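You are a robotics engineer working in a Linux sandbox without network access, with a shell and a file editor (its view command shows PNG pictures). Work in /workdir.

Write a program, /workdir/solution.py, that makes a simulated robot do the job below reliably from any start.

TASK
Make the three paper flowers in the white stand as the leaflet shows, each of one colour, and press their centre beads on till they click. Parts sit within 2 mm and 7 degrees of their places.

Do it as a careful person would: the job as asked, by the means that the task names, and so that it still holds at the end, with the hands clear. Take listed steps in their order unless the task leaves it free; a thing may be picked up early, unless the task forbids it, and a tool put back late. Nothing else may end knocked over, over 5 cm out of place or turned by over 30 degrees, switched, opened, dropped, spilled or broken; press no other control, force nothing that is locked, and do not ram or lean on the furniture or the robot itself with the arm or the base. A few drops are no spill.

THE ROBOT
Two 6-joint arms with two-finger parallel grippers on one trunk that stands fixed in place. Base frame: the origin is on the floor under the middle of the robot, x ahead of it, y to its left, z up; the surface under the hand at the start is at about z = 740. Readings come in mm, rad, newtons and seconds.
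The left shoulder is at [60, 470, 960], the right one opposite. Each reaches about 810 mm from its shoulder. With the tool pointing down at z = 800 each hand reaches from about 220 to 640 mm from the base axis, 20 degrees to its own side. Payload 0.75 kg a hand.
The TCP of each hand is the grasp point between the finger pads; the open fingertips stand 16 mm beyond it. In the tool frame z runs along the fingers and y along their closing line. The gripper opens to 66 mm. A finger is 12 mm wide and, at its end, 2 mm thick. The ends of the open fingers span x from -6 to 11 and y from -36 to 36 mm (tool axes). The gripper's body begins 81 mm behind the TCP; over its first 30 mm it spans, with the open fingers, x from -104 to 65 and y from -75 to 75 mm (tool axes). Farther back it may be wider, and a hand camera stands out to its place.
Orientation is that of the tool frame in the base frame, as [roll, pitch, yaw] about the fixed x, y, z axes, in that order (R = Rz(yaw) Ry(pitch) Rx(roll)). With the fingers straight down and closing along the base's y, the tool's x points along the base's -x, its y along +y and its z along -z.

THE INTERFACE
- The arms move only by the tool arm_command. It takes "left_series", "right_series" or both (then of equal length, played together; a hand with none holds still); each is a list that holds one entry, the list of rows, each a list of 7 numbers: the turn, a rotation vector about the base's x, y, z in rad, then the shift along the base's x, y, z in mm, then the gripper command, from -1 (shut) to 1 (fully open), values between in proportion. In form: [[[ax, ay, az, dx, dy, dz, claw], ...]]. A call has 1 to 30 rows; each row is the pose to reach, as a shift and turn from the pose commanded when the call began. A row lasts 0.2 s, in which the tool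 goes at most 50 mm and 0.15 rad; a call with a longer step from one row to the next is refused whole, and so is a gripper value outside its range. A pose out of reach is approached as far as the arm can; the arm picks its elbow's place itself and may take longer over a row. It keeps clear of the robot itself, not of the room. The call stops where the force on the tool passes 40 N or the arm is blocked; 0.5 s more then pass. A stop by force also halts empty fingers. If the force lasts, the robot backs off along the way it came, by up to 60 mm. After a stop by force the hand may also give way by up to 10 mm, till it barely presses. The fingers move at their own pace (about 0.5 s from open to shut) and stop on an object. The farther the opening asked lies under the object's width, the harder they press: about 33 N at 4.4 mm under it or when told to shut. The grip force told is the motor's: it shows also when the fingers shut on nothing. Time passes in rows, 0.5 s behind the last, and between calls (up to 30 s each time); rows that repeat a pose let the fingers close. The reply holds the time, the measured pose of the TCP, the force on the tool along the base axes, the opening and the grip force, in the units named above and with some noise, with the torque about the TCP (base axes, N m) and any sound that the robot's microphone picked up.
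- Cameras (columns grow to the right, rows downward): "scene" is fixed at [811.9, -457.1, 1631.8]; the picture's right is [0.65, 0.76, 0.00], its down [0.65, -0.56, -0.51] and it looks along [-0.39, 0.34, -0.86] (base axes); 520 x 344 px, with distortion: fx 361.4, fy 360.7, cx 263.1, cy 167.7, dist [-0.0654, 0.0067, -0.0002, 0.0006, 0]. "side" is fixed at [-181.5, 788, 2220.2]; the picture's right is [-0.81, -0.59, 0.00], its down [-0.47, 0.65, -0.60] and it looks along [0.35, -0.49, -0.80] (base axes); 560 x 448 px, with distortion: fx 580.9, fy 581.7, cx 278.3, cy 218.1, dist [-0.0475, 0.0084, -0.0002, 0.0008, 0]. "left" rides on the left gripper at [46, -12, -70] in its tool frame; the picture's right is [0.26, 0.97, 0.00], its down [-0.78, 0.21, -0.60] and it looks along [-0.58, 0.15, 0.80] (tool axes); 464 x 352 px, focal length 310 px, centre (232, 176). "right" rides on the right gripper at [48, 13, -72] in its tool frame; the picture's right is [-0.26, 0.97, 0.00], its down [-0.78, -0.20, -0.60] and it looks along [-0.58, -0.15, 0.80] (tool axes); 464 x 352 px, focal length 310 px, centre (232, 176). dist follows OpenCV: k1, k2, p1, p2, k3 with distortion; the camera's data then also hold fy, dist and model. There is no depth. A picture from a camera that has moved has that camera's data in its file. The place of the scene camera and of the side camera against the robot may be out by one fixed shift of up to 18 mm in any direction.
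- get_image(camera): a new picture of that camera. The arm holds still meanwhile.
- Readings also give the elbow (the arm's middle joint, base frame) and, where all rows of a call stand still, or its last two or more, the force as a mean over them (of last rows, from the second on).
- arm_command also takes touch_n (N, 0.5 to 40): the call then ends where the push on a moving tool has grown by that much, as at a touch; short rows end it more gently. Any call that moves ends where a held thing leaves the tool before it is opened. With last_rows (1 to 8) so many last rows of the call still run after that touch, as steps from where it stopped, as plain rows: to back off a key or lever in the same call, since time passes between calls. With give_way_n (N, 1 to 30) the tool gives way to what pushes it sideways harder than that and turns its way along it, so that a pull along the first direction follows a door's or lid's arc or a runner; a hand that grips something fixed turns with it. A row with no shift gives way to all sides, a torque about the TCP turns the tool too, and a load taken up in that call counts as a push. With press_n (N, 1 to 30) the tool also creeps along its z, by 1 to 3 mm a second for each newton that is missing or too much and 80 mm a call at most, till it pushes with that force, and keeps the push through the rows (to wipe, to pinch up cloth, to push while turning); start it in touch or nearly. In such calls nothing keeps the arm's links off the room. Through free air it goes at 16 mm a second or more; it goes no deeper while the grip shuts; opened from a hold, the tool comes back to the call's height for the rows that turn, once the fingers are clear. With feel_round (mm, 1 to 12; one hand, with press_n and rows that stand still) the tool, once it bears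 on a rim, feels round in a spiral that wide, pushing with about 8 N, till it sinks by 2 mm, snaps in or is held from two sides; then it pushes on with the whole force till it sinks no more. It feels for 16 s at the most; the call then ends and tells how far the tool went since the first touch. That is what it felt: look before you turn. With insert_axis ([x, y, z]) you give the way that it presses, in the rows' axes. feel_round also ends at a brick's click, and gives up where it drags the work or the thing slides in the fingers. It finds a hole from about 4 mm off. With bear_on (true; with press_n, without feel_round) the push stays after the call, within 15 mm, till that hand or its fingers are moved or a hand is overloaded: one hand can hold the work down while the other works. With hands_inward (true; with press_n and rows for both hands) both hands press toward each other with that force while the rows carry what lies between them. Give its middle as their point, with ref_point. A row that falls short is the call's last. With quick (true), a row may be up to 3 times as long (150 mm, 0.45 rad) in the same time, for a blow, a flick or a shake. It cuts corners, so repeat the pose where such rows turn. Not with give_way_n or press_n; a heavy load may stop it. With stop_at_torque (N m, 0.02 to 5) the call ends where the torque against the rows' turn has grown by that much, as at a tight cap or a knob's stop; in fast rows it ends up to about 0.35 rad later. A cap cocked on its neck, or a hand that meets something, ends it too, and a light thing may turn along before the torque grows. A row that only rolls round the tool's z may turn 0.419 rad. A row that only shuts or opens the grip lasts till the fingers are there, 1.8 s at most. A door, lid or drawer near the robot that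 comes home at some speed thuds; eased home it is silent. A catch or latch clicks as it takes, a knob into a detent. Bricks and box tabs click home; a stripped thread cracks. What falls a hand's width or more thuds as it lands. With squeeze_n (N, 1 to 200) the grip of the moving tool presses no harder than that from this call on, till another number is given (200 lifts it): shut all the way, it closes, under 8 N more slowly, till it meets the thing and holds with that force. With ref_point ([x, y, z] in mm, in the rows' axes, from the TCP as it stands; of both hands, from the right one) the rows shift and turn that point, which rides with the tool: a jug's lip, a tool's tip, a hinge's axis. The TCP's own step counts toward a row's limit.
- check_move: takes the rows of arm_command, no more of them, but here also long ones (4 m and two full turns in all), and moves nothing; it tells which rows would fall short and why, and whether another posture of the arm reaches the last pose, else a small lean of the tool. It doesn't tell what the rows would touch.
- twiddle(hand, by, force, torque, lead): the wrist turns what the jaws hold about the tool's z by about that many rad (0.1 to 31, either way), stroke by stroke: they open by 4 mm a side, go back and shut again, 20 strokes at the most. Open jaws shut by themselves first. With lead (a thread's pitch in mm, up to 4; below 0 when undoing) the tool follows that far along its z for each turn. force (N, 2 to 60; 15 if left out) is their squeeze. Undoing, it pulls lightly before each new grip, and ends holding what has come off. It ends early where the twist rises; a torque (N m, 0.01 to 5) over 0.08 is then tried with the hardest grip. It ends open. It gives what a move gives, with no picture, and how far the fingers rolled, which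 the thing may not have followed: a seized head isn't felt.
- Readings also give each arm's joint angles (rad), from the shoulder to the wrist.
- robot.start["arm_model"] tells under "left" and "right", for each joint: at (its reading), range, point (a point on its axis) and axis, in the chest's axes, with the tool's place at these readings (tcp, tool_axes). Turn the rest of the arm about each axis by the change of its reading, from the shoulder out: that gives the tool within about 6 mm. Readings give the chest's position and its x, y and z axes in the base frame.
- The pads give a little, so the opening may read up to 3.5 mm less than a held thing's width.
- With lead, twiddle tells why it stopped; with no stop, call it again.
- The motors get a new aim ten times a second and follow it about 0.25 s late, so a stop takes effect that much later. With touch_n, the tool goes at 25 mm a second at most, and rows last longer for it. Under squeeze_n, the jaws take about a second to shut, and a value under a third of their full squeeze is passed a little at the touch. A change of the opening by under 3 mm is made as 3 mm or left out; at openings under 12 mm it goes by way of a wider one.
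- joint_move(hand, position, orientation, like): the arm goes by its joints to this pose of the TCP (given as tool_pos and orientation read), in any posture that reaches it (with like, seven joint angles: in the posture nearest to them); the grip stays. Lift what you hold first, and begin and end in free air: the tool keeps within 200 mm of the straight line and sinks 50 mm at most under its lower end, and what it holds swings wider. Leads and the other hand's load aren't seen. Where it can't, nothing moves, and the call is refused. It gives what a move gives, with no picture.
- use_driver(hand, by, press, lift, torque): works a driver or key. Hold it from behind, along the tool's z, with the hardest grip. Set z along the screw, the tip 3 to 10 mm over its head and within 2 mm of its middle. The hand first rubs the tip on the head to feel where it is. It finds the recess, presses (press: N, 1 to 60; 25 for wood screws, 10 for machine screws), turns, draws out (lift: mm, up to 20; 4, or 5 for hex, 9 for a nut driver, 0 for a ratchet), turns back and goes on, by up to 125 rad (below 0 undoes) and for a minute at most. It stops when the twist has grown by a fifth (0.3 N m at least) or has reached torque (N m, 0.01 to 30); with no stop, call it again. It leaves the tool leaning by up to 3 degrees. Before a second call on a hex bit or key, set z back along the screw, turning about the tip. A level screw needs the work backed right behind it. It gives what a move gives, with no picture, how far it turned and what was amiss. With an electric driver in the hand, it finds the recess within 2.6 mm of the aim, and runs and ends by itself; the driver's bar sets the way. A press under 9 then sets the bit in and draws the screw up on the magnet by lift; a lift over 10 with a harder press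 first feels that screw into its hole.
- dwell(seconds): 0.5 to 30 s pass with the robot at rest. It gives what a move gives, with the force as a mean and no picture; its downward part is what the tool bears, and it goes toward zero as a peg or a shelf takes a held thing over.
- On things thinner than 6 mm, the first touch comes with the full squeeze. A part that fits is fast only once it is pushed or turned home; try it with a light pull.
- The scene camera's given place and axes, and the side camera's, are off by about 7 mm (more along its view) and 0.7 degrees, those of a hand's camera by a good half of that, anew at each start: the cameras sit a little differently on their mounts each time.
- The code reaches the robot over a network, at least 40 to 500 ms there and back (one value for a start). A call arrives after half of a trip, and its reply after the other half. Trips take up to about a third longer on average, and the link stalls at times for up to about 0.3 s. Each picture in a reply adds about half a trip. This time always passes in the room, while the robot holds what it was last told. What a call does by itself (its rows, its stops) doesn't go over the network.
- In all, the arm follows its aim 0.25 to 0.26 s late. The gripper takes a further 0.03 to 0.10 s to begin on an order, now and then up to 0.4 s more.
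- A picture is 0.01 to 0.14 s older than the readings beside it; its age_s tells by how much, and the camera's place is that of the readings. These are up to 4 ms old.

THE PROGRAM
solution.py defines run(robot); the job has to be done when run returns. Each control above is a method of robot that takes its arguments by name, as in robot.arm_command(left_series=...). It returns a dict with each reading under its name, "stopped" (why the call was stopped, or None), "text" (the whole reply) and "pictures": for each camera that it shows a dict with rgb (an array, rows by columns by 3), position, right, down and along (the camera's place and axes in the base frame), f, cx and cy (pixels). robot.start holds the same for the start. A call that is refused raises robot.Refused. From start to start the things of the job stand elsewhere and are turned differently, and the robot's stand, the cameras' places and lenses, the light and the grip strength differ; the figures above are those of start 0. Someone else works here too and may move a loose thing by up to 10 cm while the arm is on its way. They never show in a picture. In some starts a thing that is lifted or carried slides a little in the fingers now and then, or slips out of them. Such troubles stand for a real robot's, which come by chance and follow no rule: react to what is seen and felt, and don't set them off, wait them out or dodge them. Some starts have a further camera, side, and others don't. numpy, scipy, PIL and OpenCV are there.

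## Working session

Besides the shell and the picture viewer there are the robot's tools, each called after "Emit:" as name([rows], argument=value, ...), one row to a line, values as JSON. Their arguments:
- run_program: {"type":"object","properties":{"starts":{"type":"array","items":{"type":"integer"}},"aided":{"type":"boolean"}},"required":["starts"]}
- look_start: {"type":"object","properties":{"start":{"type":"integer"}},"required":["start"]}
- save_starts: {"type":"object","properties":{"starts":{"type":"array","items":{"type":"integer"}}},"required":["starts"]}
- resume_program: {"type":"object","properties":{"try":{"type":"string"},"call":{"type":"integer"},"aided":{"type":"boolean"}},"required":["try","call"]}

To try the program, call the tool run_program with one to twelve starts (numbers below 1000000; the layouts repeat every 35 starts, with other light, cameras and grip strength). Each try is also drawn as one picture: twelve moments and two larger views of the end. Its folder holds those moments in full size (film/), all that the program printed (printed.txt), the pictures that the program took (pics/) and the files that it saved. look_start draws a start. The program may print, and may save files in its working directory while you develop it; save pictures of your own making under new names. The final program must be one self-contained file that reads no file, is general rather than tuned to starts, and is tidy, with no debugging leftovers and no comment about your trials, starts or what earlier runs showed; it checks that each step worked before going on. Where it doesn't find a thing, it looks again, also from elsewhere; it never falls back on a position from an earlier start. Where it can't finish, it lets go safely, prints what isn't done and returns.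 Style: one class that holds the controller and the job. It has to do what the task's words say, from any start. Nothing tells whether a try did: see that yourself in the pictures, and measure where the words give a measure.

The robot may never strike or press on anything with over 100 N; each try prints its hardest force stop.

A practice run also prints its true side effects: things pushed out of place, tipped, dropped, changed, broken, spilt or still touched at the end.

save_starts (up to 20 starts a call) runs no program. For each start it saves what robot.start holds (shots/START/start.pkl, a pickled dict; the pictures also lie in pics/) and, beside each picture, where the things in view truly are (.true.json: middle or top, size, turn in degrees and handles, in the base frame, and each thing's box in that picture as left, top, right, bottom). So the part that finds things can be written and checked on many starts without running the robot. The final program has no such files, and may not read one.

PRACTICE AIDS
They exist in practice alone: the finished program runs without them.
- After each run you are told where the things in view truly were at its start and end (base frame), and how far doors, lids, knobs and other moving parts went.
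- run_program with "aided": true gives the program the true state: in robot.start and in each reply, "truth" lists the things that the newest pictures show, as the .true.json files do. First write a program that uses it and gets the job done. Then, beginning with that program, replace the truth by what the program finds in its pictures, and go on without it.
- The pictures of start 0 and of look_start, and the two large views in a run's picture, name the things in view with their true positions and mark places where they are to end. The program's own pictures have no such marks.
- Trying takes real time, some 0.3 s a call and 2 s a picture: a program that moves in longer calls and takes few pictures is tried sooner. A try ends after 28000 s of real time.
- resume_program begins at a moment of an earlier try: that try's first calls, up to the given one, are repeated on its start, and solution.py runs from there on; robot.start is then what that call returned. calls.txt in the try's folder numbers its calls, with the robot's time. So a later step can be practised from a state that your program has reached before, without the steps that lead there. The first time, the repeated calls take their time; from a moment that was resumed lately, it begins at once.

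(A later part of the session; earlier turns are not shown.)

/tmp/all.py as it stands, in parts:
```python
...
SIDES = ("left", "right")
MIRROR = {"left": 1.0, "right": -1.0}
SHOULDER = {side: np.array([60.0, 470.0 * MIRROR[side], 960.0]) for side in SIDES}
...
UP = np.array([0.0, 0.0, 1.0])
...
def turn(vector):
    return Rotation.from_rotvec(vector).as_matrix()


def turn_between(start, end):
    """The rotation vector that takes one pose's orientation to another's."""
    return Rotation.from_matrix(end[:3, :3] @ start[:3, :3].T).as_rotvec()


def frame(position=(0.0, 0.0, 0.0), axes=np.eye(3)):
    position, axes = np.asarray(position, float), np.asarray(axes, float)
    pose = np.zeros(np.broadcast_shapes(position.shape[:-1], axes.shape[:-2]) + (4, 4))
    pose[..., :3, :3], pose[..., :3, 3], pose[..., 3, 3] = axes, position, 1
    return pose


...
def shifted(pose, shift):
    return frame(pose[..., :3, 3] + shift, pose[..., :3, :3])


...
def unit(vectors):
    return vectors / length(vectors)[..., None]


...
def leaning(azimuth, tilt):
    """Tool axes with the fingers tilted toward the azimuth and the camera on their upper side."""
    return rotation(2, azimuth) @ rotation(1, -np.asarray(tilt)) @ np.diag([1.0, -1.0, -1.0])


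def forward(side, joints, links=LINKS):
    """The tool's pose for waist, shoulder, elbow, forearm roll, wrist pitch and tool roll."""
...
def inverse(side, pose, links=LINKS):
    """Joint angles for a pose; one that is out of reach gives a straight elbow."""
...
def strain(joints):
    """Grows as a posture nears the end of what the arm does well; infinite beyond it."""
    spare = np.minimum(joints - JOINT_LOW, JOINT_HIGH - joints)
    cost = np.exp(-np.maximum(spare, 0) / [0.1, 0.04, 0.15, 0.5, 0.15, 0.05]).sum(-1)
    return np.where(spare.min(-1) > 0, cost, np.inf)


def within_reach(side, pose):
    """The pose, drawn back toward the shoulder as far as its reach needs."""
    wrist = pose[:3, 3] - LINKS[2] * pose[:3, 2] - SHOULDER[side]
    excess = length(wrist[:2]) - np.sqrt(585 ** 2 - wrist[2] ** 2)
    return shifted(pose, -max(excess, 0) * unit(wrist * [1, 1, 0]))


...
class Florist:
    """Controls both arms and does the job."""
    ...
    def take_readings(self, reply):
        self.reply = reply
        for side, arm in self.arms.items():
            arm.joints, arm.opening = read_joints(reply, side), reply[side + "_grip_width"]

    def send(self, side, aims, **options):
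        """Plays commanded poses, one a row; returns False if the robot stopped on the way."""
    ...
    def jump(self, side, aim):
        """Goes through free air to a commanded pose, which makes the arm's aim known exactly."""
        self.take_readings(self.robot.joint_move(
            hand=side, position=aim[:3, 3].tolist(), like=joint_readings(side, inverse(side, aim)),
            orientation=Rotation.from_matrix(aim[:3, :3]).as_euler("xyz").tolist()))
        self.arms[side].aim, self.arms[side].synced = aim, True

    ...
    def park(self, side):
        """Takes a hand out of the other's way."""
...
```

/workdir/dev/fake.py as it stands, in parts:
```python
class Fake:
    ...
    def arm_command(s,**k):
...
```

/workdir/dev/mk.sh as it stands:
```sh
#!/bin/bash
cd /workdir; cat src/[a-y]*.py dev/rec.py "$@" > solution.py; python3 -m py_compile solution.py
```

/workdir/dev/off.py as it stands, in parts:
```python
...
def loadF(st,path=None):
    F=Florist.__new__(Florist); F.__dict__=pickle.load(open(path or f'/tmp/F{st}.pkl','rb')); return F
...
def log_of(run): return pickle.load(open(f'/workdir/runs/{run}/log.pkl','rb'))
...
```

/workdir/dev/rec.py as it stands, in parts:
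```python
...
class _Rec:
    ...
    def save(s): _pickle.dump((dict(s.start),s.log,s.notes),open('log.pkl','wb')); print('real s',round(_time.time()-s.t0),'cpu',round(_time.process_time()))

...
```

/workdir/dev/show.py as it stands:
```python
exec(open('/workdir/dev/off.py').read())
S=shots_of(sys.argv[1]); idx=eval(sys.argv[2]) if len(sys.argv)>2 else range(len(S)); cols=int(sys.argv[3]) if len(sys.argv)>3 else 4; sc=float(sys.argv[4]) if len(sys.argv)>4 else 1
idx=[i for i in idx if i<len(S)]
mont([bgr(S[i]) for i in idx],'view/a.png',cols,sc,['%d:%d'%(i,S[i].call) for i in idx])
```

```bash
cd /workdir; cat runs/023_start0/printed.txt | grep -v "pin score" | head -40; python3 dev/show.py 023_start0 "range(2,22)" 5 0.7
```

```text
===== collar right 0.31 [0.0, 8.1, 17.4] tilt 30.0 az -90 yaw -90.0 [451.2, -40.3, 885.4] tilt 30.0 az 93 yaw 93.5
part [509.6, -302.3, 747.7] tilt 1.4 az -84 yaw 30.0 [506.5, -304.3, 748.0] tilt 0.0 az 18 yaw 29.4 0.012
True [502.5, -297.8, 765.0] tilt 29.7 az -60 yaw -60.2 [502.6, -297.3, 765.4] tilt 30.0 az -61 yaw -60.6
opening 53.5 6.8
held [-2.4, -0.1, 17.9] tilt 30.0 az -0 yaw -89.8
held [-2.4, 0.4, 17.9] tilt 30.0 az -0 yaw -89.9 0.014 53.5
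held [-1.1, 0.3, 19.8] tilt 14.9 az -2 yaw -90.2 0.011 pin [451.575 -31.525 892.   ]
off [-0.1  1.4  0. ] [-0.4  0.7  2.1] [ 1.6  1.6 -4.7] [-1.  -0.8  0. ] [1.2 0.1 0. ]
off [-1.4 -0.1  0. ] [-1.7 -0.4  2.9] [-1.   1.3 -3.5] None None
off [-0.1  1.9  0. ] [-0.1  1.9  4. ] [ 0.3  3.5 -0. ] None None
off [-1.9 -0.1  0. ] [-1.7 -0.2  3.2] [-1.5 -0.2 -5.8] None None
off [-0.  0.  0.] [-0.4  0.1  4. ] [-0.6 -0.2 -3.6] None None
down [452.9, -29.7, 870.1] tilt 0.1 az 26 yaw -176.6
placed [-1.1, 1.0, 99.4] tilt 3.5 az -153 yaw 123.4 0.993 123.45038755788963
===== large left 0.79 [6.8, -0.0, 19.6] tilt 30.0 az 180 yaw 180.0 [444.6, -29.2, 895.4] tilt 30.0 az -27 yaw -26.5
part [465.5, 251.2, 747.8] tilt 1.7 az -169 yaw 29.4 [465.1, 251.7, 748.0] tilt 0.0 az -97 yaw 29.3 0.021
True [471.2, 254.8, 766.8] tilt 29.6 az -151 yaw -151.2 [471.0, 255.0, 767.6] tilt 30.0 az -151 yaw -150.7
opening 51.0 7.1
held [-2.8, -0.1, 19.8] tilt 29.7 az -1 yaw 179.8
held [-2.7, 0.7, 19.9] tilt 29.7 az -1 yaw 179.8 0.027 51.0
held [-2.8, 0.6, 19.9] tilt 29.7 az -1 yaw 179.9 0.019 pin [445.25 -26.95 892.  ]
off [ 0. -0.  0.] [-0.5 -0.5  3.7] [ 1.1 -1.8 -0.2] [-0.6 -1.3  0. ] [ 0.8 -2.6  0. ]
down [447.7, -31.9, 891.2] tilt 1.8 az 127 yaw 153.0
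placed [6.7, -4.4, 73.8] tilt 40.5 az -164 yaw 96.3 1.016 93.45038755788963
===== middle left 2.71 [6.9, 4.0, 22.6] tilt 30.0 az -150 yaw -150.0 [443.6, -28.7, 901.4] tilt 30.0 az -27 yaw -26.5
part [407.4, 340.5, 747.9] tilt 3.4 az -76 yaw -16.6 [407.4, 340.7, 748.0] tilt 0.0 az -77 yaw -16.6 0.011
True [414.9, 343.2, 770.0] tilt 30.6 az -167 yaw -166.1 [415.1, 342.5, 770.6] tilt 30.0 az -167 yaw -166.6
opening 42.2 3.9
held [-2.7, 0.7, 23.5] tilt 30.5 az 1 yaw -145.8
held [-3.0, 0.3, 23.3] tilt 30.5 az 1 yaw -145.7 0.029 42.2
held [-3.2, 0.4, 23.2] tilt 30.5 az 1 yaw -145.9 0.028 pin None
numpy/linalg/_linalg.py:2431: RuntimeWarning: invalid value encountered in det
  r = _umath_linalg.det(a, signature=signature)
real s 377 cpu 5
calls 86
Traceback (most recent call last):
```

View /workdir/view/a.png

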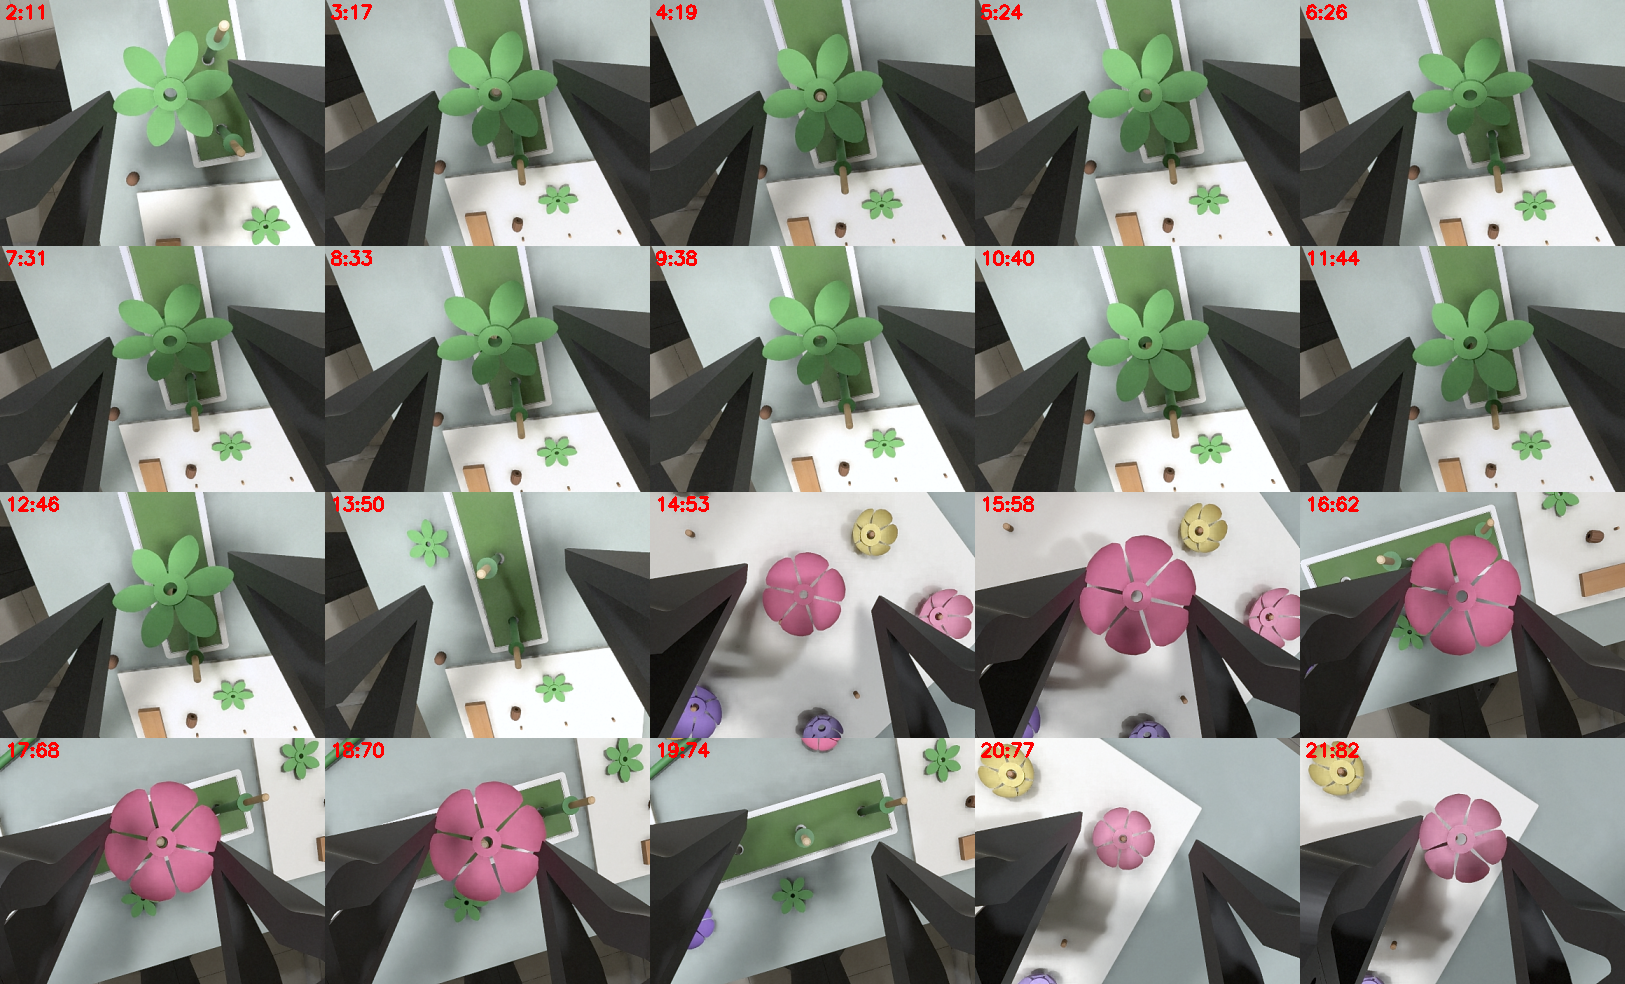

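```bash
cd /workdir; cat > dev/gl.py <<'E'
exec(open('/workdir/dev/off.py').read())
st,L,N=log_of(sys.argv[1]); F=loadF(0,f'/workdir/runs/{sys.argv[1]}/state.pkl')
f=lambda a,k=1,n=1:' '.join(f'%5.{n}f'%(x*k) for x in a)
for n in N:
    h=n['side']; r=unit((n['goal'][:3,3]-SHOULDER[h])*[1,1,0]); B=np.array([r,np.cross(UP,r),UP])
    print('%3d %s r%-2d m0'%(n['call'],h[0],n['rest']),f(B@n['m0']),'| m1',f(B@n['m1']),'| step',f(n['j1']-n['j0'],1e3,0),'| lead',f(n['j1']-inverse(h,n['aim']),1e3,0))
print(N[-1]['band']*1e3)
E
python3 dev/gl.py 023_start0
```

```text
  3 r r1  m0   2.1   0.8  28.6 | m1  -1.1  -0.7  -1.2 | step     7    67     2   -38   -33    65 | lead    -8     4     6     8    -0    -6
  4 r r1  m0  -1.1  -0.7  12.8 | m1  -0.2  -0.4  -0.4 | step     1    28     1   -14   -29    14 | lead    -2     4     3     6     0    -8
  6 r r1  m0   0.1  -1.2 -35.6 | m1   1.7  -0.6   1.5 | step     3   -77     0    19    62   -39 | lead    -2    33     4    -5    -5     6
 10 r r1  m0  38.8  -2.4  -3.1 | m1  -0.1   0.3   1.0 | step    -6  -139   226    27   -70   -55 | lead     7    36   -10   -11    12    16
 12 r r1  m0 -40.8   3.1   0.8 | m1  -2.8  -0.2  -4.3 | step    78   265  -524  -297   354   287 | lead    -8     6    24     6     0   -12
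 13 r r1  m0  -3.8  -1.2   0.7 | m1  -0.9  -1.3  -1.6 | step     1     2     5     0   -20     0 | lead    -9     9     6     5     2    -7
 14 r r1  m0  -0.9  -1.3  -1.6 | m1  -1.8   0.8  -3.0 | step     4     8   -11    -2    14     5 | lead    -7     4    28     5    -4   -10
 15 r r1  m0  -1.8   0.8  -3.0 | m1  -0.7  -0.3  -2.4 | step    -0     1    -5    -5    -1     7 | lead    -3    41     7     2     8    -7
 16 r r1  m0  -0.7  -0.3  -2.4 | m1  -0.8  -0.2  -1.9 | step     0    -1     0     0     0     0 | lead    -3    40     9     2     7    -7
 18 r r1  m0  -0.8  -0.2   7.1 | m1   1.2  -1.1   0.3 | step    -0     6    13    -2   -26    -5 | lead    -3    11    11    -3     5     3
 20 r r1  m0   1.2  -1.1 -10.7 | m1   0.1   0.8   2.2 | step     0   -17   -11     7    23     1 | lead    -3     9    19     2     1    -9
 21 r r1  m0   2.1   0.8   4.2 | m1   1.4  -0.3   0.9 | step    -2     2     8     2    -6    -3 | lead     4    27    -1     0     5     1
 22 r r14 m0   1.4  -0.3   0.9 | m1  -0.2  -0.2  -1.3 | step     0    -2    10    -0    -3     0 | lead    -3    31     6     2     1    -7
 23 r r14 m0  -0.2  -0.2  -1.3 | m1  -0.4   0.0  -1.1 | step    -0    -1     0     2     1     0 | lead    -4    28     9     4     1    -7
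 25 r r1  m0  -0.4   0.0   7.9 | m1   1.2   0.6   1.5 | step     1    -0    24     3   -34    -4 | lead    -3    23     0     4     3    -1
 27 r r1  m0   1.2   0.6  -9.5 | m1   0.5  -1.2  -1.3 | step    -0    -3   -23   -10    30     2 | lead     3     7    24     1   -10    -4
 28 r r1  m0  -1.8  -1.6   0.7 | m1  -1.0   0.2  -1.7 | step     3     1     6     0   -10     4 | lead    -7    10    11     2     1    -9
 29 r r1  m0  -1.0   0.2  -1.7 | m1  -0.6   0.1  -0.4 | step    -1    12   -27    -0    25    -2 | lead    -0     7    23     3    -1   -11
 30 r r14 m0  -0.6   0.1  -0.4 | m1   0.0  -0.0  -0.0 | step    -0     2    -5     1     1     2 | lead    -2     8    22     4    -1   -11
 32 r r1  m0   0.0  -0.0   9.0 | m1   1.4   0.8   5.0 | step     0    -8    30     5   -37    -6 | lead    -3    26     7     4    -1    -3
 34 r r1  m0   1.4   0.8  -6.0 | m1  -0.6  -0.4  -0.5 | step     1     0   -22   -12    32    21 | lead    -5     5    24    -2    -4    -4
 35 r r1  m0   2.1  -0.4   1.5 | m1   0.5   0.0   1.3 | step     0     1    -2     0     9     0 | lead    -3    18    20    -1    -4    -6
 36 r r14 m0   0.5   0.0   1.3 | m1   0.4  -0.3  -0.9 | step    -0     0     7    -0    -7     0 | lead     1    27     6    -3    -2     2
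 37 r r14 m0   0.4  -0.3  -0.9 | m1   0.1  -0.2  -0.8 | step     0    -1     2     0     0     0 | lead    -2    28    11    -2    -5    -2
 39 r r1  m0   0.1  -0.2   8.2 | m1   0.2  -0.3  -0.8 | step     0    -0    31     1   -35    -8 | lead    -1    23     8    -5    -4     2
 41 r r1  m0   0.2  -0.3 -11.8 | m1  -1.8   1.5  -5.5 | step     0    -5   -11     7    24    -9 | lead     7    11    32    -2    -9    -3
 42 r r1  m0  -3.1   2.9  -3.5 | m1  -2.0   0.4  -1.4 | step    -4    -0    -6     1     1    -4 | lead     6     3    32    -2    -6    -2
 43 r r1  m0  -2.0   0.4  -1.4 | m1  -0.2   0.3  -0.0 | step    -0     3   -10    -0     2     0 | lead    -0     4    26    -1    -5    -9
 45 r r1  m0  -0.2   0.3   9.0 | m1  -0.6   0.3   1.4 | step     0     4    18     0   -20    -1 | lead    -1    16     9    -3     2    -3
 47 r r1  m0  -0.6   0.3  19.4 | m1   2.2   0.3   1.1 | step    -0    25    15     4   -40    -7 | lead     0     8    15    -3     1     4
 49 r r1  m0   3.3   0.3 -36.8 | m1   3.2   0.5   2.0 | step    -0   -28   -76    -4    95    28 | lead    -3    40     8     3     0    -7
 54 l r1  m0  -0.8  -0.9  28.3 | m1   1.3  -0.2  -0.6 | step    -0    70   -25    -0   -30    21 | lead    -6    10    13     2     2    -3
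 55 l r1  m0   1.3  -0.2  13.4 | m1   0.3   0.1  -0.8 | step     5    31    -3   -12   -17    14 | lead    -8    12     2     6     4    -3
 57 l r1  m0   0.2   0.7 -36.0 | m1  -0.2   1.2  -0.4 | step     0   -68    -0     7    66   -37 | lead     3    38    11     3    -1     1
 61 l r1  m0 -10.8  44.7 -17.2 | m1  -1.2  -2.7  -0.4 | step   -86    58  -167    16   142   -42 | lead     2     9    17    -6     4     9
 63 l r1  m0  12.3 -49.1  14.6 | m1  -0.9   2.0  -3.9 | step    89   -82   215    -9  -159    34 | lead    -4    39     8     3    -2    -7
 64 l r1  m0  -0.9   2.0   1.1 | m1  -1.2  -0.6  -3.0 | step    -5     0    15     9   -17   -16 | lead     4    30    10    -1    -2     1
 65 l r1  m0  -1.2  -0.6  -3.0 | m1  -0.7  -0.9  -0.6 | step    -1    -1    -5    -0     5     0 | lead    -0    18    25     3    -5    -7
 66 l r14 m0  -0.7  -0.9  -0.6 | m1   0.2  -1.5  -0.4 | step     0     0    -0    -3    -5     3 | lead    -8    27     9     3     0   -10
 67 l r14 m0   0.2  -1.5  -0.4 | m1   0.1  -0.7  -0.3 | step     2    -1     2    -2    -2     4 | lead    -7    26    12     2    -3    -9
 69 l r1  m0   0.1  -0.7   8.7 | m1   2.1  -0.2   4.8 | step    -0     2    14    12   -28   -14 | lead     2    19    -1    -1     1     4
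 71 l r1  m0   2.1  -0.2  15.0 | m1   5.5  -1.1  14.4 | step    -0     3     2     4   -21     3 | lead    -2    -5    -2     2    -8    -2
 73 l r1  m0   3.3  -1.4 -16.1 | m1   0.2  -0.4   1.2 | step    -0   -12   -43   -14    75    27 | lead    -0    36    13    -1     2    -4
 78 l r1  m0  -0.9   0.1  29.9 | m1  -0.6   0.9  -0.5 | step    22    47    32   -40   -98    73 | lead    -6     6     3     5    -5    -7
 79 l r1  m0  -0.6   0.9  13.5 | m1  -0.6   0.6  -0.5 | step     1    40   -14    -4   -12     0 | lead     0     5    19     5    -5    -5
 81 l r1  m0   1.8   0.2 -35.9 | m1   1.5   0.5   2.3 | step     0   -86     6     6    72   -14 | lead    -2    32    -1     1     1     3
 85 l r1  m0  -8.5  36.9  -3.0 | m1  -2.0  -3.7  -3.1 | step   -75    48   -91    25    75   -52 | lead    -1     3    29    -2    -4     4
[[-6.44  5.31  0.61 -0.31 -1.13 -6.09]
 [ 4.14 34.02 17.28  4.08 -1.39  3.3 ]]
```

```bash
cd /workdir; cat dev/e8.py dev/e9.py; cat dev/t16.py dev/t17.py dev/t18.py | head -60; head -c 1500 runs/016_start0/printed.txt
```

```text
def run(robot):
    r=_Rec(robot)
    try:
        F=Florist(r)
        for h in SIDES: F.park(h)
        for h in SIDES: F.overview+=F.look_round(h)
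        F.park('right')
        F.robot=None; _pickle.dump(F.__dict__,open('state.pkl','wb'))
    finally: r.save()
def run(robot):
    r,F=_begin(robot,'/workdir/states/G0.pkl'); h='right'; arm=F.arms[h]
    try:
        F.set_opening(h,0)
        for tilt in (0,35,-35):
            az=np.radians(90 if tilt>=0 else 250); R=leaning(az,np.radians(tilt))
            low=apply(frame(axes=R),finger_ends(0).reshape(-1,3)); tip=finger_ends(0).reshape(-1,3)[np.argmin(low[:,2])]*[1,0,1]
            at=lambda z:frame(np.array([310,-70,740+z])-R@tip,R)
            F.travel(h,at(25)); F.steer(h,at(8),tip); o=[]
            a0=arm.aim
            for k in range(1,17):
                F.send(h,[shifted(a0,-k*UP)]*2); o.append('%.1f'%(apply(F.tool_pose(h),tip)[2]-740))
            print('tilt',tilt,' '.join(o),'opening',arm.opening); F.look(h)
            F.steer(h,at(25),tip,within=(3,3))
        F.set_opening(h,OPEN)
        for k in (-1,0,1):
            F.travel(h,F.viewpoints(h,apply(F.stand.pose,[k*75,0,0]),135)[0]); F.look(h)
        for P in F.parts:
            if P.kind=='bead':
                T=F.viewpoints(h,P.pose[:3,3],125)[0]; F.travel(h,T); F.look(h)
                F.travel(h,shifted(T,-45*unit(T[:3,2]*[1,1,0]))); F.look(h)
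        P=F.parts[0]; F.travel(h,F.viewpoints(h,P.pose[:3,3],215)[0]); F.look(h)
        P=F.parts[2]
        for a in (60,-30):
            R=leaning(np.radians(a),np.radians(55)); F.travel(h,frame(P.pose[:3,3]+[0,0,115]-R@[0,0,45],R)); F.look(h)
    finally: _end(r,F)
exec(open('/workdir/dev/off.py').read())
S=shots_of('016_start0'); F=loadF(0,'states/G0.pkl'); T=F.stand.pose; ims=[]
for s,k in zip(S[3:6],(-1,0,1)):
    p=find_hole(s,apply(T,[k*70,0,-3]),6); print(p,apply(invert(T),p))
def soft(sh,pose,v):
    e=0
    for s in v:
        box=window(s,apply(pose,sh.points),6); m=render(s,sh,pose,box); a,w=unmix(crop(s.image,box),m,crop(s.clear,box)); e+=(w*(a-m)**2).sum()
    return e
B=[P for P in F.parts if P.kind=='bead']
v=[S[6],S[12],S[13],S[14]]
for rad in (7.1,7.3,7.5):
  for waist,h in ((10,17.5),(10,18),(10.5,18),(11,18),(11,18.5),(11,19)):
    sh=bead_shape(rad,waist,h); pose,miss=fit(sh,['brown'],B[0].pose,v,(5,.5,1e-3),(2,1,0,0,0)); print(rad,waist,h,'%.3f t%.0f z%.1f %.1f'%(miss,np.degrees(np.arccos(pose[2,2])),lowest(sh,pose),soft(sh,pose,v)))
P=F.parts[2]; v=[without(s,block_under(P.pose)) for s in S[13:15]]
for neck,sh_ in ((90,99),(90,97),(92,99),(94,99),(92,101),(94,101)):
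    sh=stem_shape(neck,sh_); pose,miss=fit(sh,['green','wood'],P.pose,v,(3,.02,1e-3),(2,1,1)); print(neck,sh_,miss,_p(pose))
for s in S[13:15]:
    c=project(s,apply(pose,[0,0,70])).astype(int); im=cv2.resize(bgr(s),None,fx=5,fy=5,interpolation=cv2.INTER_CUBIC); outline(im,s,SHAPES['stem'],pose,s=5); ims.append(im[c[1]*5-350:c[1]*5+400,c[0]*5-250:c[0]*5+250])
mont(ims,'view/a.png',4)
exec(open('/workdir/dev/off.py').read())
F=loadF(0,'runs/017_start0/state.pkl'); h='right'; arm=F.arms[h]; G=GRASPS['card']
for z in (3,5):
    goals=F.stand.pose@frame([0,0,z])@G.symmetry; T=goals@invert(arm.held.pose)
    print(z,F.joints_for(h,T),strain(F.joints_for(h,T)),F.room(h,T,62,F.obstacles(),load=False),F.pose_costs(h,T,62,F.obstacles(),35))
exec(open('/workdir/dev/off.py').read())
S=shots_of('019_start0'); sh=SHAPES['stem']; ims=[]; F=loadF(0,'runs/019_start0/state.pkl'); card=apply(F.stand.pose,box_corners((-101,101),(-30,30),[0]))
g=invert(GRASPS['stem'].poses[0])
for i in (1,2,3,4,5,9,10,11,12,13,17,18,19,20,21):
    s=S[i]; pose=s.tool@g
    for st in ((5,3),(2,0,0)):
        v=stalk_view(s,pose,card); pose,miss=fit(sh,['green'],pose,[v],(4,.05,1e-3),st)
    H=invert(s.tool)@pose; print(i,'tip',H[:3,3],'shoulder',apply(H,[0,0,100]),round(float(miss),3),'world tip',pose[:3,3])
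    if i in (2,4,5,10,18,21):
        im=bgr(s,.6); im[~v.clear]//=2; im=cv2.resize(im,None,fx=4,fy=4,interpolation=cv2.INTER_CUBIC); outline(im,s,sh,pose,s=4); ims.append(im[80:1120,620:1240])
mont(ims,'view/a.png',6,.52*1)
for idx,k,z in (((14,15),-1,874),((22,23),0,892)):
    p=apply(F.stand.pose,[k*70,0,z-787]); R=[(S[i],find_pin(S[i],p,10)) for i in idx]; print([r[1] for r in R],meeting_point(R,z,5),p)
for i,p in ((0,(440,-388)),(8,(510,-388)),(16,(580,-388))):
    s=S[i]; pose=frame([*p,748])
    for st in ((5,3),(2,0,0)): pose,miss=fit(sh,['green'],pose,[stalk_view(s,pose,block_under(pose))],(3,.02,1e-3),st)
    print(_p(pose),miss,find_pin(s,apply(pose,[0,0,126]),4),apply(pose,[0,0,126]))
tilt 0 8.5 8.3 8.2 6.0 5.8 4.2 4.0 2.6 1.4 0.1 -0.7 -0.7 -0.8 -0.8 -0.8 -0.8 opening 0.0
tilt 35 8.0 7.2 5.7 4.9 2.8 1.5 1.5 0.2 0.1 0.0 0.1 0.0 0.1 0.0 0.0 -0.0 opening 0.0
tilt -35 9.2 10.0 10.6 11.2 10.7 9.7 9.1 9.3 6.9 6.5 5.2 4.4 3.6 2.2 2.2 0.6 opening 0.0
real s 193 cpu 2
calls 91
```

```bash
cd /workdir; cat > dev/e15.py <<'E'
def run(robot):
    r=_Rec(robot); rng=np.random.default_rng(int(abs(robot.start['left_tool_pos'][0])*10))
    try:
        F=Florist(r)
        for h in SIDES: F.park(h)
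        def both(aims,rest):
            k={h+'_series':[[[*map(float,turn_between(F.arms[h].aim,aims[h])),*map(float,aims[h][:3,3]-F.arms[h].aim[:3,3]),1.0]]*rest] for h in SIDES}
            F.take_readings(r.arm_command(**k))
            for h in SIDES: F.arms[h].aim=aims[h]
            note(rest)
        def note(rest): r.notes.append(dict(call=len(r.log),rest=rest,t=F.reply['clock'],stopped=F.reply['stopped'],aim={h:F.arms[h].aim for h in SIDES},q={h:F.arms[h].joints for h in SIDES}))
        for rad,bear,az,z in ((430,20,25,915),(560,30,-60,915),(640,33,20,915),(480,25,110,915),(380,10,150,915)):
            for h in SIDES:
                b=-MIRROR[h]*np.radians(bear); p=SHOULDER[h]*[1,1,0]+[rad*np.cos(b),rad*np.sin(b),z]
                T=frame(p,leaning(b-MIRROR[h]*np.radians(az),np.radians(30)))
                if not np.isfinite(strain(inverse(h,T))): print('bad',h,rad,inverse(h,T)); T=within_reach(h,T)
                F.jump(h,shifted(T,60*UP)); F.send(h,[shifted(T,30*UP),T,T])
            note(0); base={h:F.arms[h].aim for h in SIDES}
            for k in range(36):
                aims={}
                for h in SIDES:
                    a=F.arms[h].aim
                    if k<16: aims[h]=frame(base[h][:3,3]+rng.normal(size=3)*[4,4,9]+10*UP,a[:3,:3])
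                    elif k<22: aims[h]=shifted(a,rng.normal(size=3)*.6+[0,0,-1.5])
                    elif k<30: aims[h]=forward(h,inverse(h,a)+[0,(-.012,-.012,-.012,-.012,.004,.008,.012,.016)[k-22],0,0,0,0])
                    else: aims[h]=frame(base[h][:3,3]+rng.normal(size=3)*[4,4,9]+10*UP,turn(rng.normal(size=3)*.012)@base[h][:3,:3])
                both(aims,14 if k%6==5 else 2)
    finally: r.save()
E
dev/mk.sh dev/e15.py
```

```text
(no output)
```

Emit:
run_program(starts=[0,1,8,26])

```text
start 0: the program ran to its end; ended at 341 s after 202 calls; force stops 0; side effects: none; picture: runs/024_start0/film.png
truly, at the start (base frame, mm): white flower stand middle [457.0, -30.0, 763.0], turned -87.0 degrees; moss card middle [382.0, -300.0, 757.0], turned -90.0 degrees; flower stem middle [585.0, -385.0, 811.0], turned -90.0 degrees; leaf collar middle [693.0, -280.0, 744.0], turned -164.0 degrees; large petal cup middle [471.0, 254.0, 754.0], turned 89.0 degrees; middle petal cup middle [413.0, 342.0, 754.0], turned -77.0 degrees; small petal cup middle [631.0, 329.0, 754.0], turned 91.0 degrees; flower stem middle [515.0, -385.0, 811.0], turned -90.0 degrees; leaf collar middle [515.0, -300.0, 752.0], turned -90.0 degrees; large petal cup middle [610.0, 73.0, 746.0], turned 174.0 degrees; middle petal cup middle [458.0, 143.0, 754.0], turned -44.0 degrees; small petal cup middle [408.0, 260.0, 754.0], turned -49.0 degrees; flower stem middle [445.0, -385.0, 811.0], turned -90.0 degrees; leaf collar middle [502.0, -227.0, 752.0], turned 176.0 degrees; large petal cup middle [377.0, 130.0, 751.0], turned 54.0 degrees; middle petal cup middle [584.0, 249.0, 754.0], turned -55.0 degrees
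truly, at the end (base frame, mm): white flower stand middle [457.0, -30.0, 763.0], turned -87.0 degrees; moss card middle [382.0, -300.0, 757.0], turned -90.0 degrees; flower stem middle [585.0, -385.0, 811.0], turned -90.0 degrees; leaf collar middle [693.0, -280.0, 744.0], turned -164.0 degrees; large petal cup middle [471.0, 254.0, 754.0], turned 89.0 degrees; middle petal cup middle [413.0, 342.0, 754.0], turned -77.0 degrees; small petal cup middle [631.0, 329.0, 754.0], turned 91.0 degrees; flower stem middle [515.0, -385.0, 811.0], turned -90.0 degrees; leaf collar middle [515.0, -300.0, 752.0], turned -90.0 degrees; large petal cup middle [610.0, 73.0, 746.0], turned 174.0 degrees; middle petal cup middle [458.0, 143.0, 754.0], turned -44.0 degrees; small petal cup middle [408.0, 260.0, 754.0], turned -49.0 degrees; flower stem middle [445.0, -385.0, 811.0], turned -90.0 degrees; leaf collar middle [502.0, -227.0, 752.0], turned 176.0 degrees; large petal cup middle [377.0, 130.0, 751.0], turned 54.0 degrees; middle petal cup middle [584.0, 249.0, 754.0], turned -55.0 degrees
real s 529 cpu 1

start 1: the program ran to its end; ended at 354 s after 202 calls; force stops 0; side effects: none; picture: runs/024_start1/film.png
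truly, at the start (base frame, mm): white flower stand middle [431.0, 81.0, 763.0], turned -89.0 degrees; moss card middle [332.0, -200.0, 757.0], turned -90.0 degrees; flower stem middle [535.0, -285.0, 811.0], turned -90.0 degrees; leaf collar middle [533.0, -50.0, 744.0], turned -22.0 degrees; large petal cup middle [440.0, 350.0, 754.0], turned -90.0 degrees; middle petal cup middle [351.0, 467.0, 754.0], turned -50.0 degrees; small petal cup middle [729.0, 389.0, 746.0], turned -27.0 degrees; flower stem middle [465.0, -285.0, 811.0], turned -90.0 degrees; leaf collar middle [475.0, -137.0, 752.0], turned -176.0 degrees; large petal cup middle [528.0, 432.0, 754.0], turned -79.0 degrees; middle petal cup middle [475.0, 263.0, 754.0], turned 31.0 degrees; small petal cup middle [352.0, 350.0, 754.0], turned -45.0 degrees; flower stem middle [395.0, -285.0, 811.0], turned -90.0 degrees; leaf collar middle [294.0, -11.0, 744.0], turned 136.0 degrees; large petal cup middle [311.0, 220.0, 753.0], turned 37.0 degrees; middle petal cup middle [528.0, 350.0, 754.0], turned -51.0 degrees
truly, at the end (base frame, mm): white flower stand middle [431.0, 81.0, 763.0], turned -89.0 degrees; moss card middle [332.0, -200.0, 757.0], turned -90.0 degrees; flower stem middle [535.0, -285.0, 811.0], turned -90.0 degrees; leaf collar middle [533.0, -50.0, 744.0], turned -22.0 degrees; large petal cup middle [440.0, 350.0, 754.0], turned -90.0 degrees; middle petal cup middle [351.0, 467.0, 754.0], turned -50.0 degrees; small petal cup middle [729.0, 389.0, 746.0], turned -27.0 degrees; flower stem middle [465.0, -285.0, 811.0], turned -90.0 degrees; leaf collar middle [475.0, -137.0, 752.0], turned -176.0 degrees; large petal cup middle [528.0, 432.0, 754.0], turned -79.0 degrees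; middle petal cup middle [475.0, 263.0, 754.0], turned 31.0 degrees; small petal cup middle [352.0, 350.0, 754.0], turned -45.0 degrees; flower stem middle [395.0, -285.0, 811.0], turned -90.0 degrees; leaf collar middle [294.0, -11.0, 744.0], turned 136.0 degrees; large petal cup middle [311.0, 220.0, 753.0], turned 37.0 degrees; middle petal cup middle [528.0, 350.0, 754.0], turned -51.0 degrees
real s 543 cpu 1

start 8: the program ran to its end; ended at 320 s after 202 calls; force stops 0; side effects: none; picture: runs/024_start8/film.png
truly, at the start (base frame, mm): white flower stand middle [497.0, -19.0, 763.0], turned 70.0 degrees; moss card middle [382.0, -300.0, 757.0], turned -90.0 degrees; flower stem middle [585.0, -385.0, 811.0], turned -90.0 degrees; leaf collar middle [637.0, -299.0, 749.0], turned -20.0 degrees; large petal cup middle [387.0, 171.0, 755.0], turned -103.0 degrees; middle petal cup middle [380.0, 358.0, 754.0], turned -90.0 degrees; small petal cup middle [635.0, 164.0, 751.0], turned -92.0 degrees; flower stem middle [515.0, -385.0, 811.0], turned -90.0 degrees; leaf collar middle [516.0, -257.0, 752.0], turned -105.0 degrees; large petal cup middle [738.0, 305.0, 746.0], turned 156.0 degrees; middle petal cup middle [505.0, 141.0, 754.0], turned -39.0 degrees; small petal cup middle [402.0, 250.0, 754.0], turned -45.0 degrees; flower stem middle [445.0, -385.0, 811.0], turned -90.0 degrees; leaf collar middle [374.0, -135.0, 744.0], turned 25.0 degrees; large petal cup middle [340.0, 66.0, 746.0], turned -151.0 degrees; middle petal cup middle [578.0, 250.0, 754.0], turned -51.0 degrees
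truly, at the end (base frame, mm): white flower stand middle [497.0, -19.0, 763.0], turned 70.0 degrees; moss card middle [382.0, -300.0, 757.0], turned -90.0 degrees; flower stem middle [585.0, -385.0, 811.0], turned -90.0 degrees; leaf collar middle [637.0, -299.0, 749.0], turned -20.0 degrees; large petal cup middle [387.0, 171.0, 755.0], turned -103.0 degrees; middle petal cup middle [380.0, 358.0, 754.0], turned -90.0 degrees; small petal cup middle [635.0, 164.0, 751.0], turned -92.0 degrees; flower stem middle [515.0, -385.0, 811.0], turned -90.0 degrees; leaf collar middle [516.0, -257.0, 752.0], turned -105.0 degrees; large petal cup middle [738.0, 305.0, 746.0], turned 156.0 degrees; middle petal cup middle [505.0, 141.0, 754.0], turned -39.0 degrees; small petal cup middle [402.0, 250.0, 754.0], turned -45.0 degrees; flower stem middle [445.0, -385.0, 811.0], turned -90.0 degrees; leaf collar middle [374.0, -135.0, 744.0], turned 25.0 degrees; large petal cup middle [340.0, 66.0, 746.0], turned -151.0 degrees; middle petal cup middle [578.0, 250.0, 754.0], turned -51.0 degrees
real s 507 cpu 1

start 26: the program ran to its end; ended at 294 s after 202 calls; force stops 0; side effects: none; picture: runs/024_start26/film.png
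truly, at the start (base frame, mm): white flower stand middle [422.0, 105.0, 763.0], turned -177.0 degrees; moss card middle [374.0, -203.0, 757.0], turned -89.0 degrees; flower stem middle [578.0, -286.0, 811.0], turned -89.0 degrees; leaf collar middle [606.0, -201.0, 752.0], turned 112.0 degrees; large petal cup middle [493.0, 353.0, 754.0], turned -93.0 degrees; middle petal cup middle [387.0, 466.0, 754.0], turned -100.0 degrees; small petal cup middle [626.0, 247.0, 754.0], turned 173.0 degrees; flower stem middle [508.0, -287.0, 811.0], turned -89.0 degrees; leaf collar middle [507.0, -202.0, 752.0], turned -89.0 degrees; large petal cup middle [599.0, 172.0, 746.0], turned -158.0 degrees; middle petal cup middle [528.0, 280.0, 754.0], turned -84.0 degrees; small petal cup middle [406.0, 358.0, 754.0], turned -48.0 degrees; flower stem middle [438.0, -288.0, 811.0], turned -89.0 degrees; leaf collar middle [437.0, -203.0, 752.0], turned -89.0 degrees; large petal cup middle [369.0, 228.0, 752.0], turned 19.0 degrees; middle petal cup middle [581.0, 349.0, 754.0], turned -54.0 degrees
truly, at the end (base frame, mm): white flower stand middle [422.0, 105.0, 763.0], turned -177.0 degrees; moss card middle [374.0, -203.0, 757.0], turned -89.0 degrees; flower stem middle [578.0, -286.0, 811.0], turned -89.0 degrees; leaf collar middle [606.0, -201.0, 752.0], turned 112.0 degrees; large petal cup middle [493.0, 353.0, 754.0], turned -93.0 degrees; middle petal cup middle [387.0, 466.0, 754.0], turned -100.0 degrees; small petal cup middle [626.0, 247.0, 754.0], turned 173.0 degrees; flower stem middle [508.0, -287.0, 811.0], turned -89.0 degrees; leaf collar middle [507.0, -202.0, 752.0], turned -89.0 degrees; large petal cup middle [599.0, 172.0, 746.0], turned -158.0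 degrees; middle petal cup middle [528.0, 280.0, 754.0], turned -84.0 degrees; small petal cup middle [406.0, 358.0, 754.0], turned -48.0 degrees; flower stem middle [438.0, -288.0, 811.0], turned -89.0 degrees; leaf collar middle [437.0, -203.0, 752.0], turned -89.0 degrees; large petal cup middle [369.0, 228.0, 752.0], turned 19.0 degrees; middle petal cup middle [581.0, 349.0, 754.0], turned -54.0 degrees
real s 472 cpu 1
```

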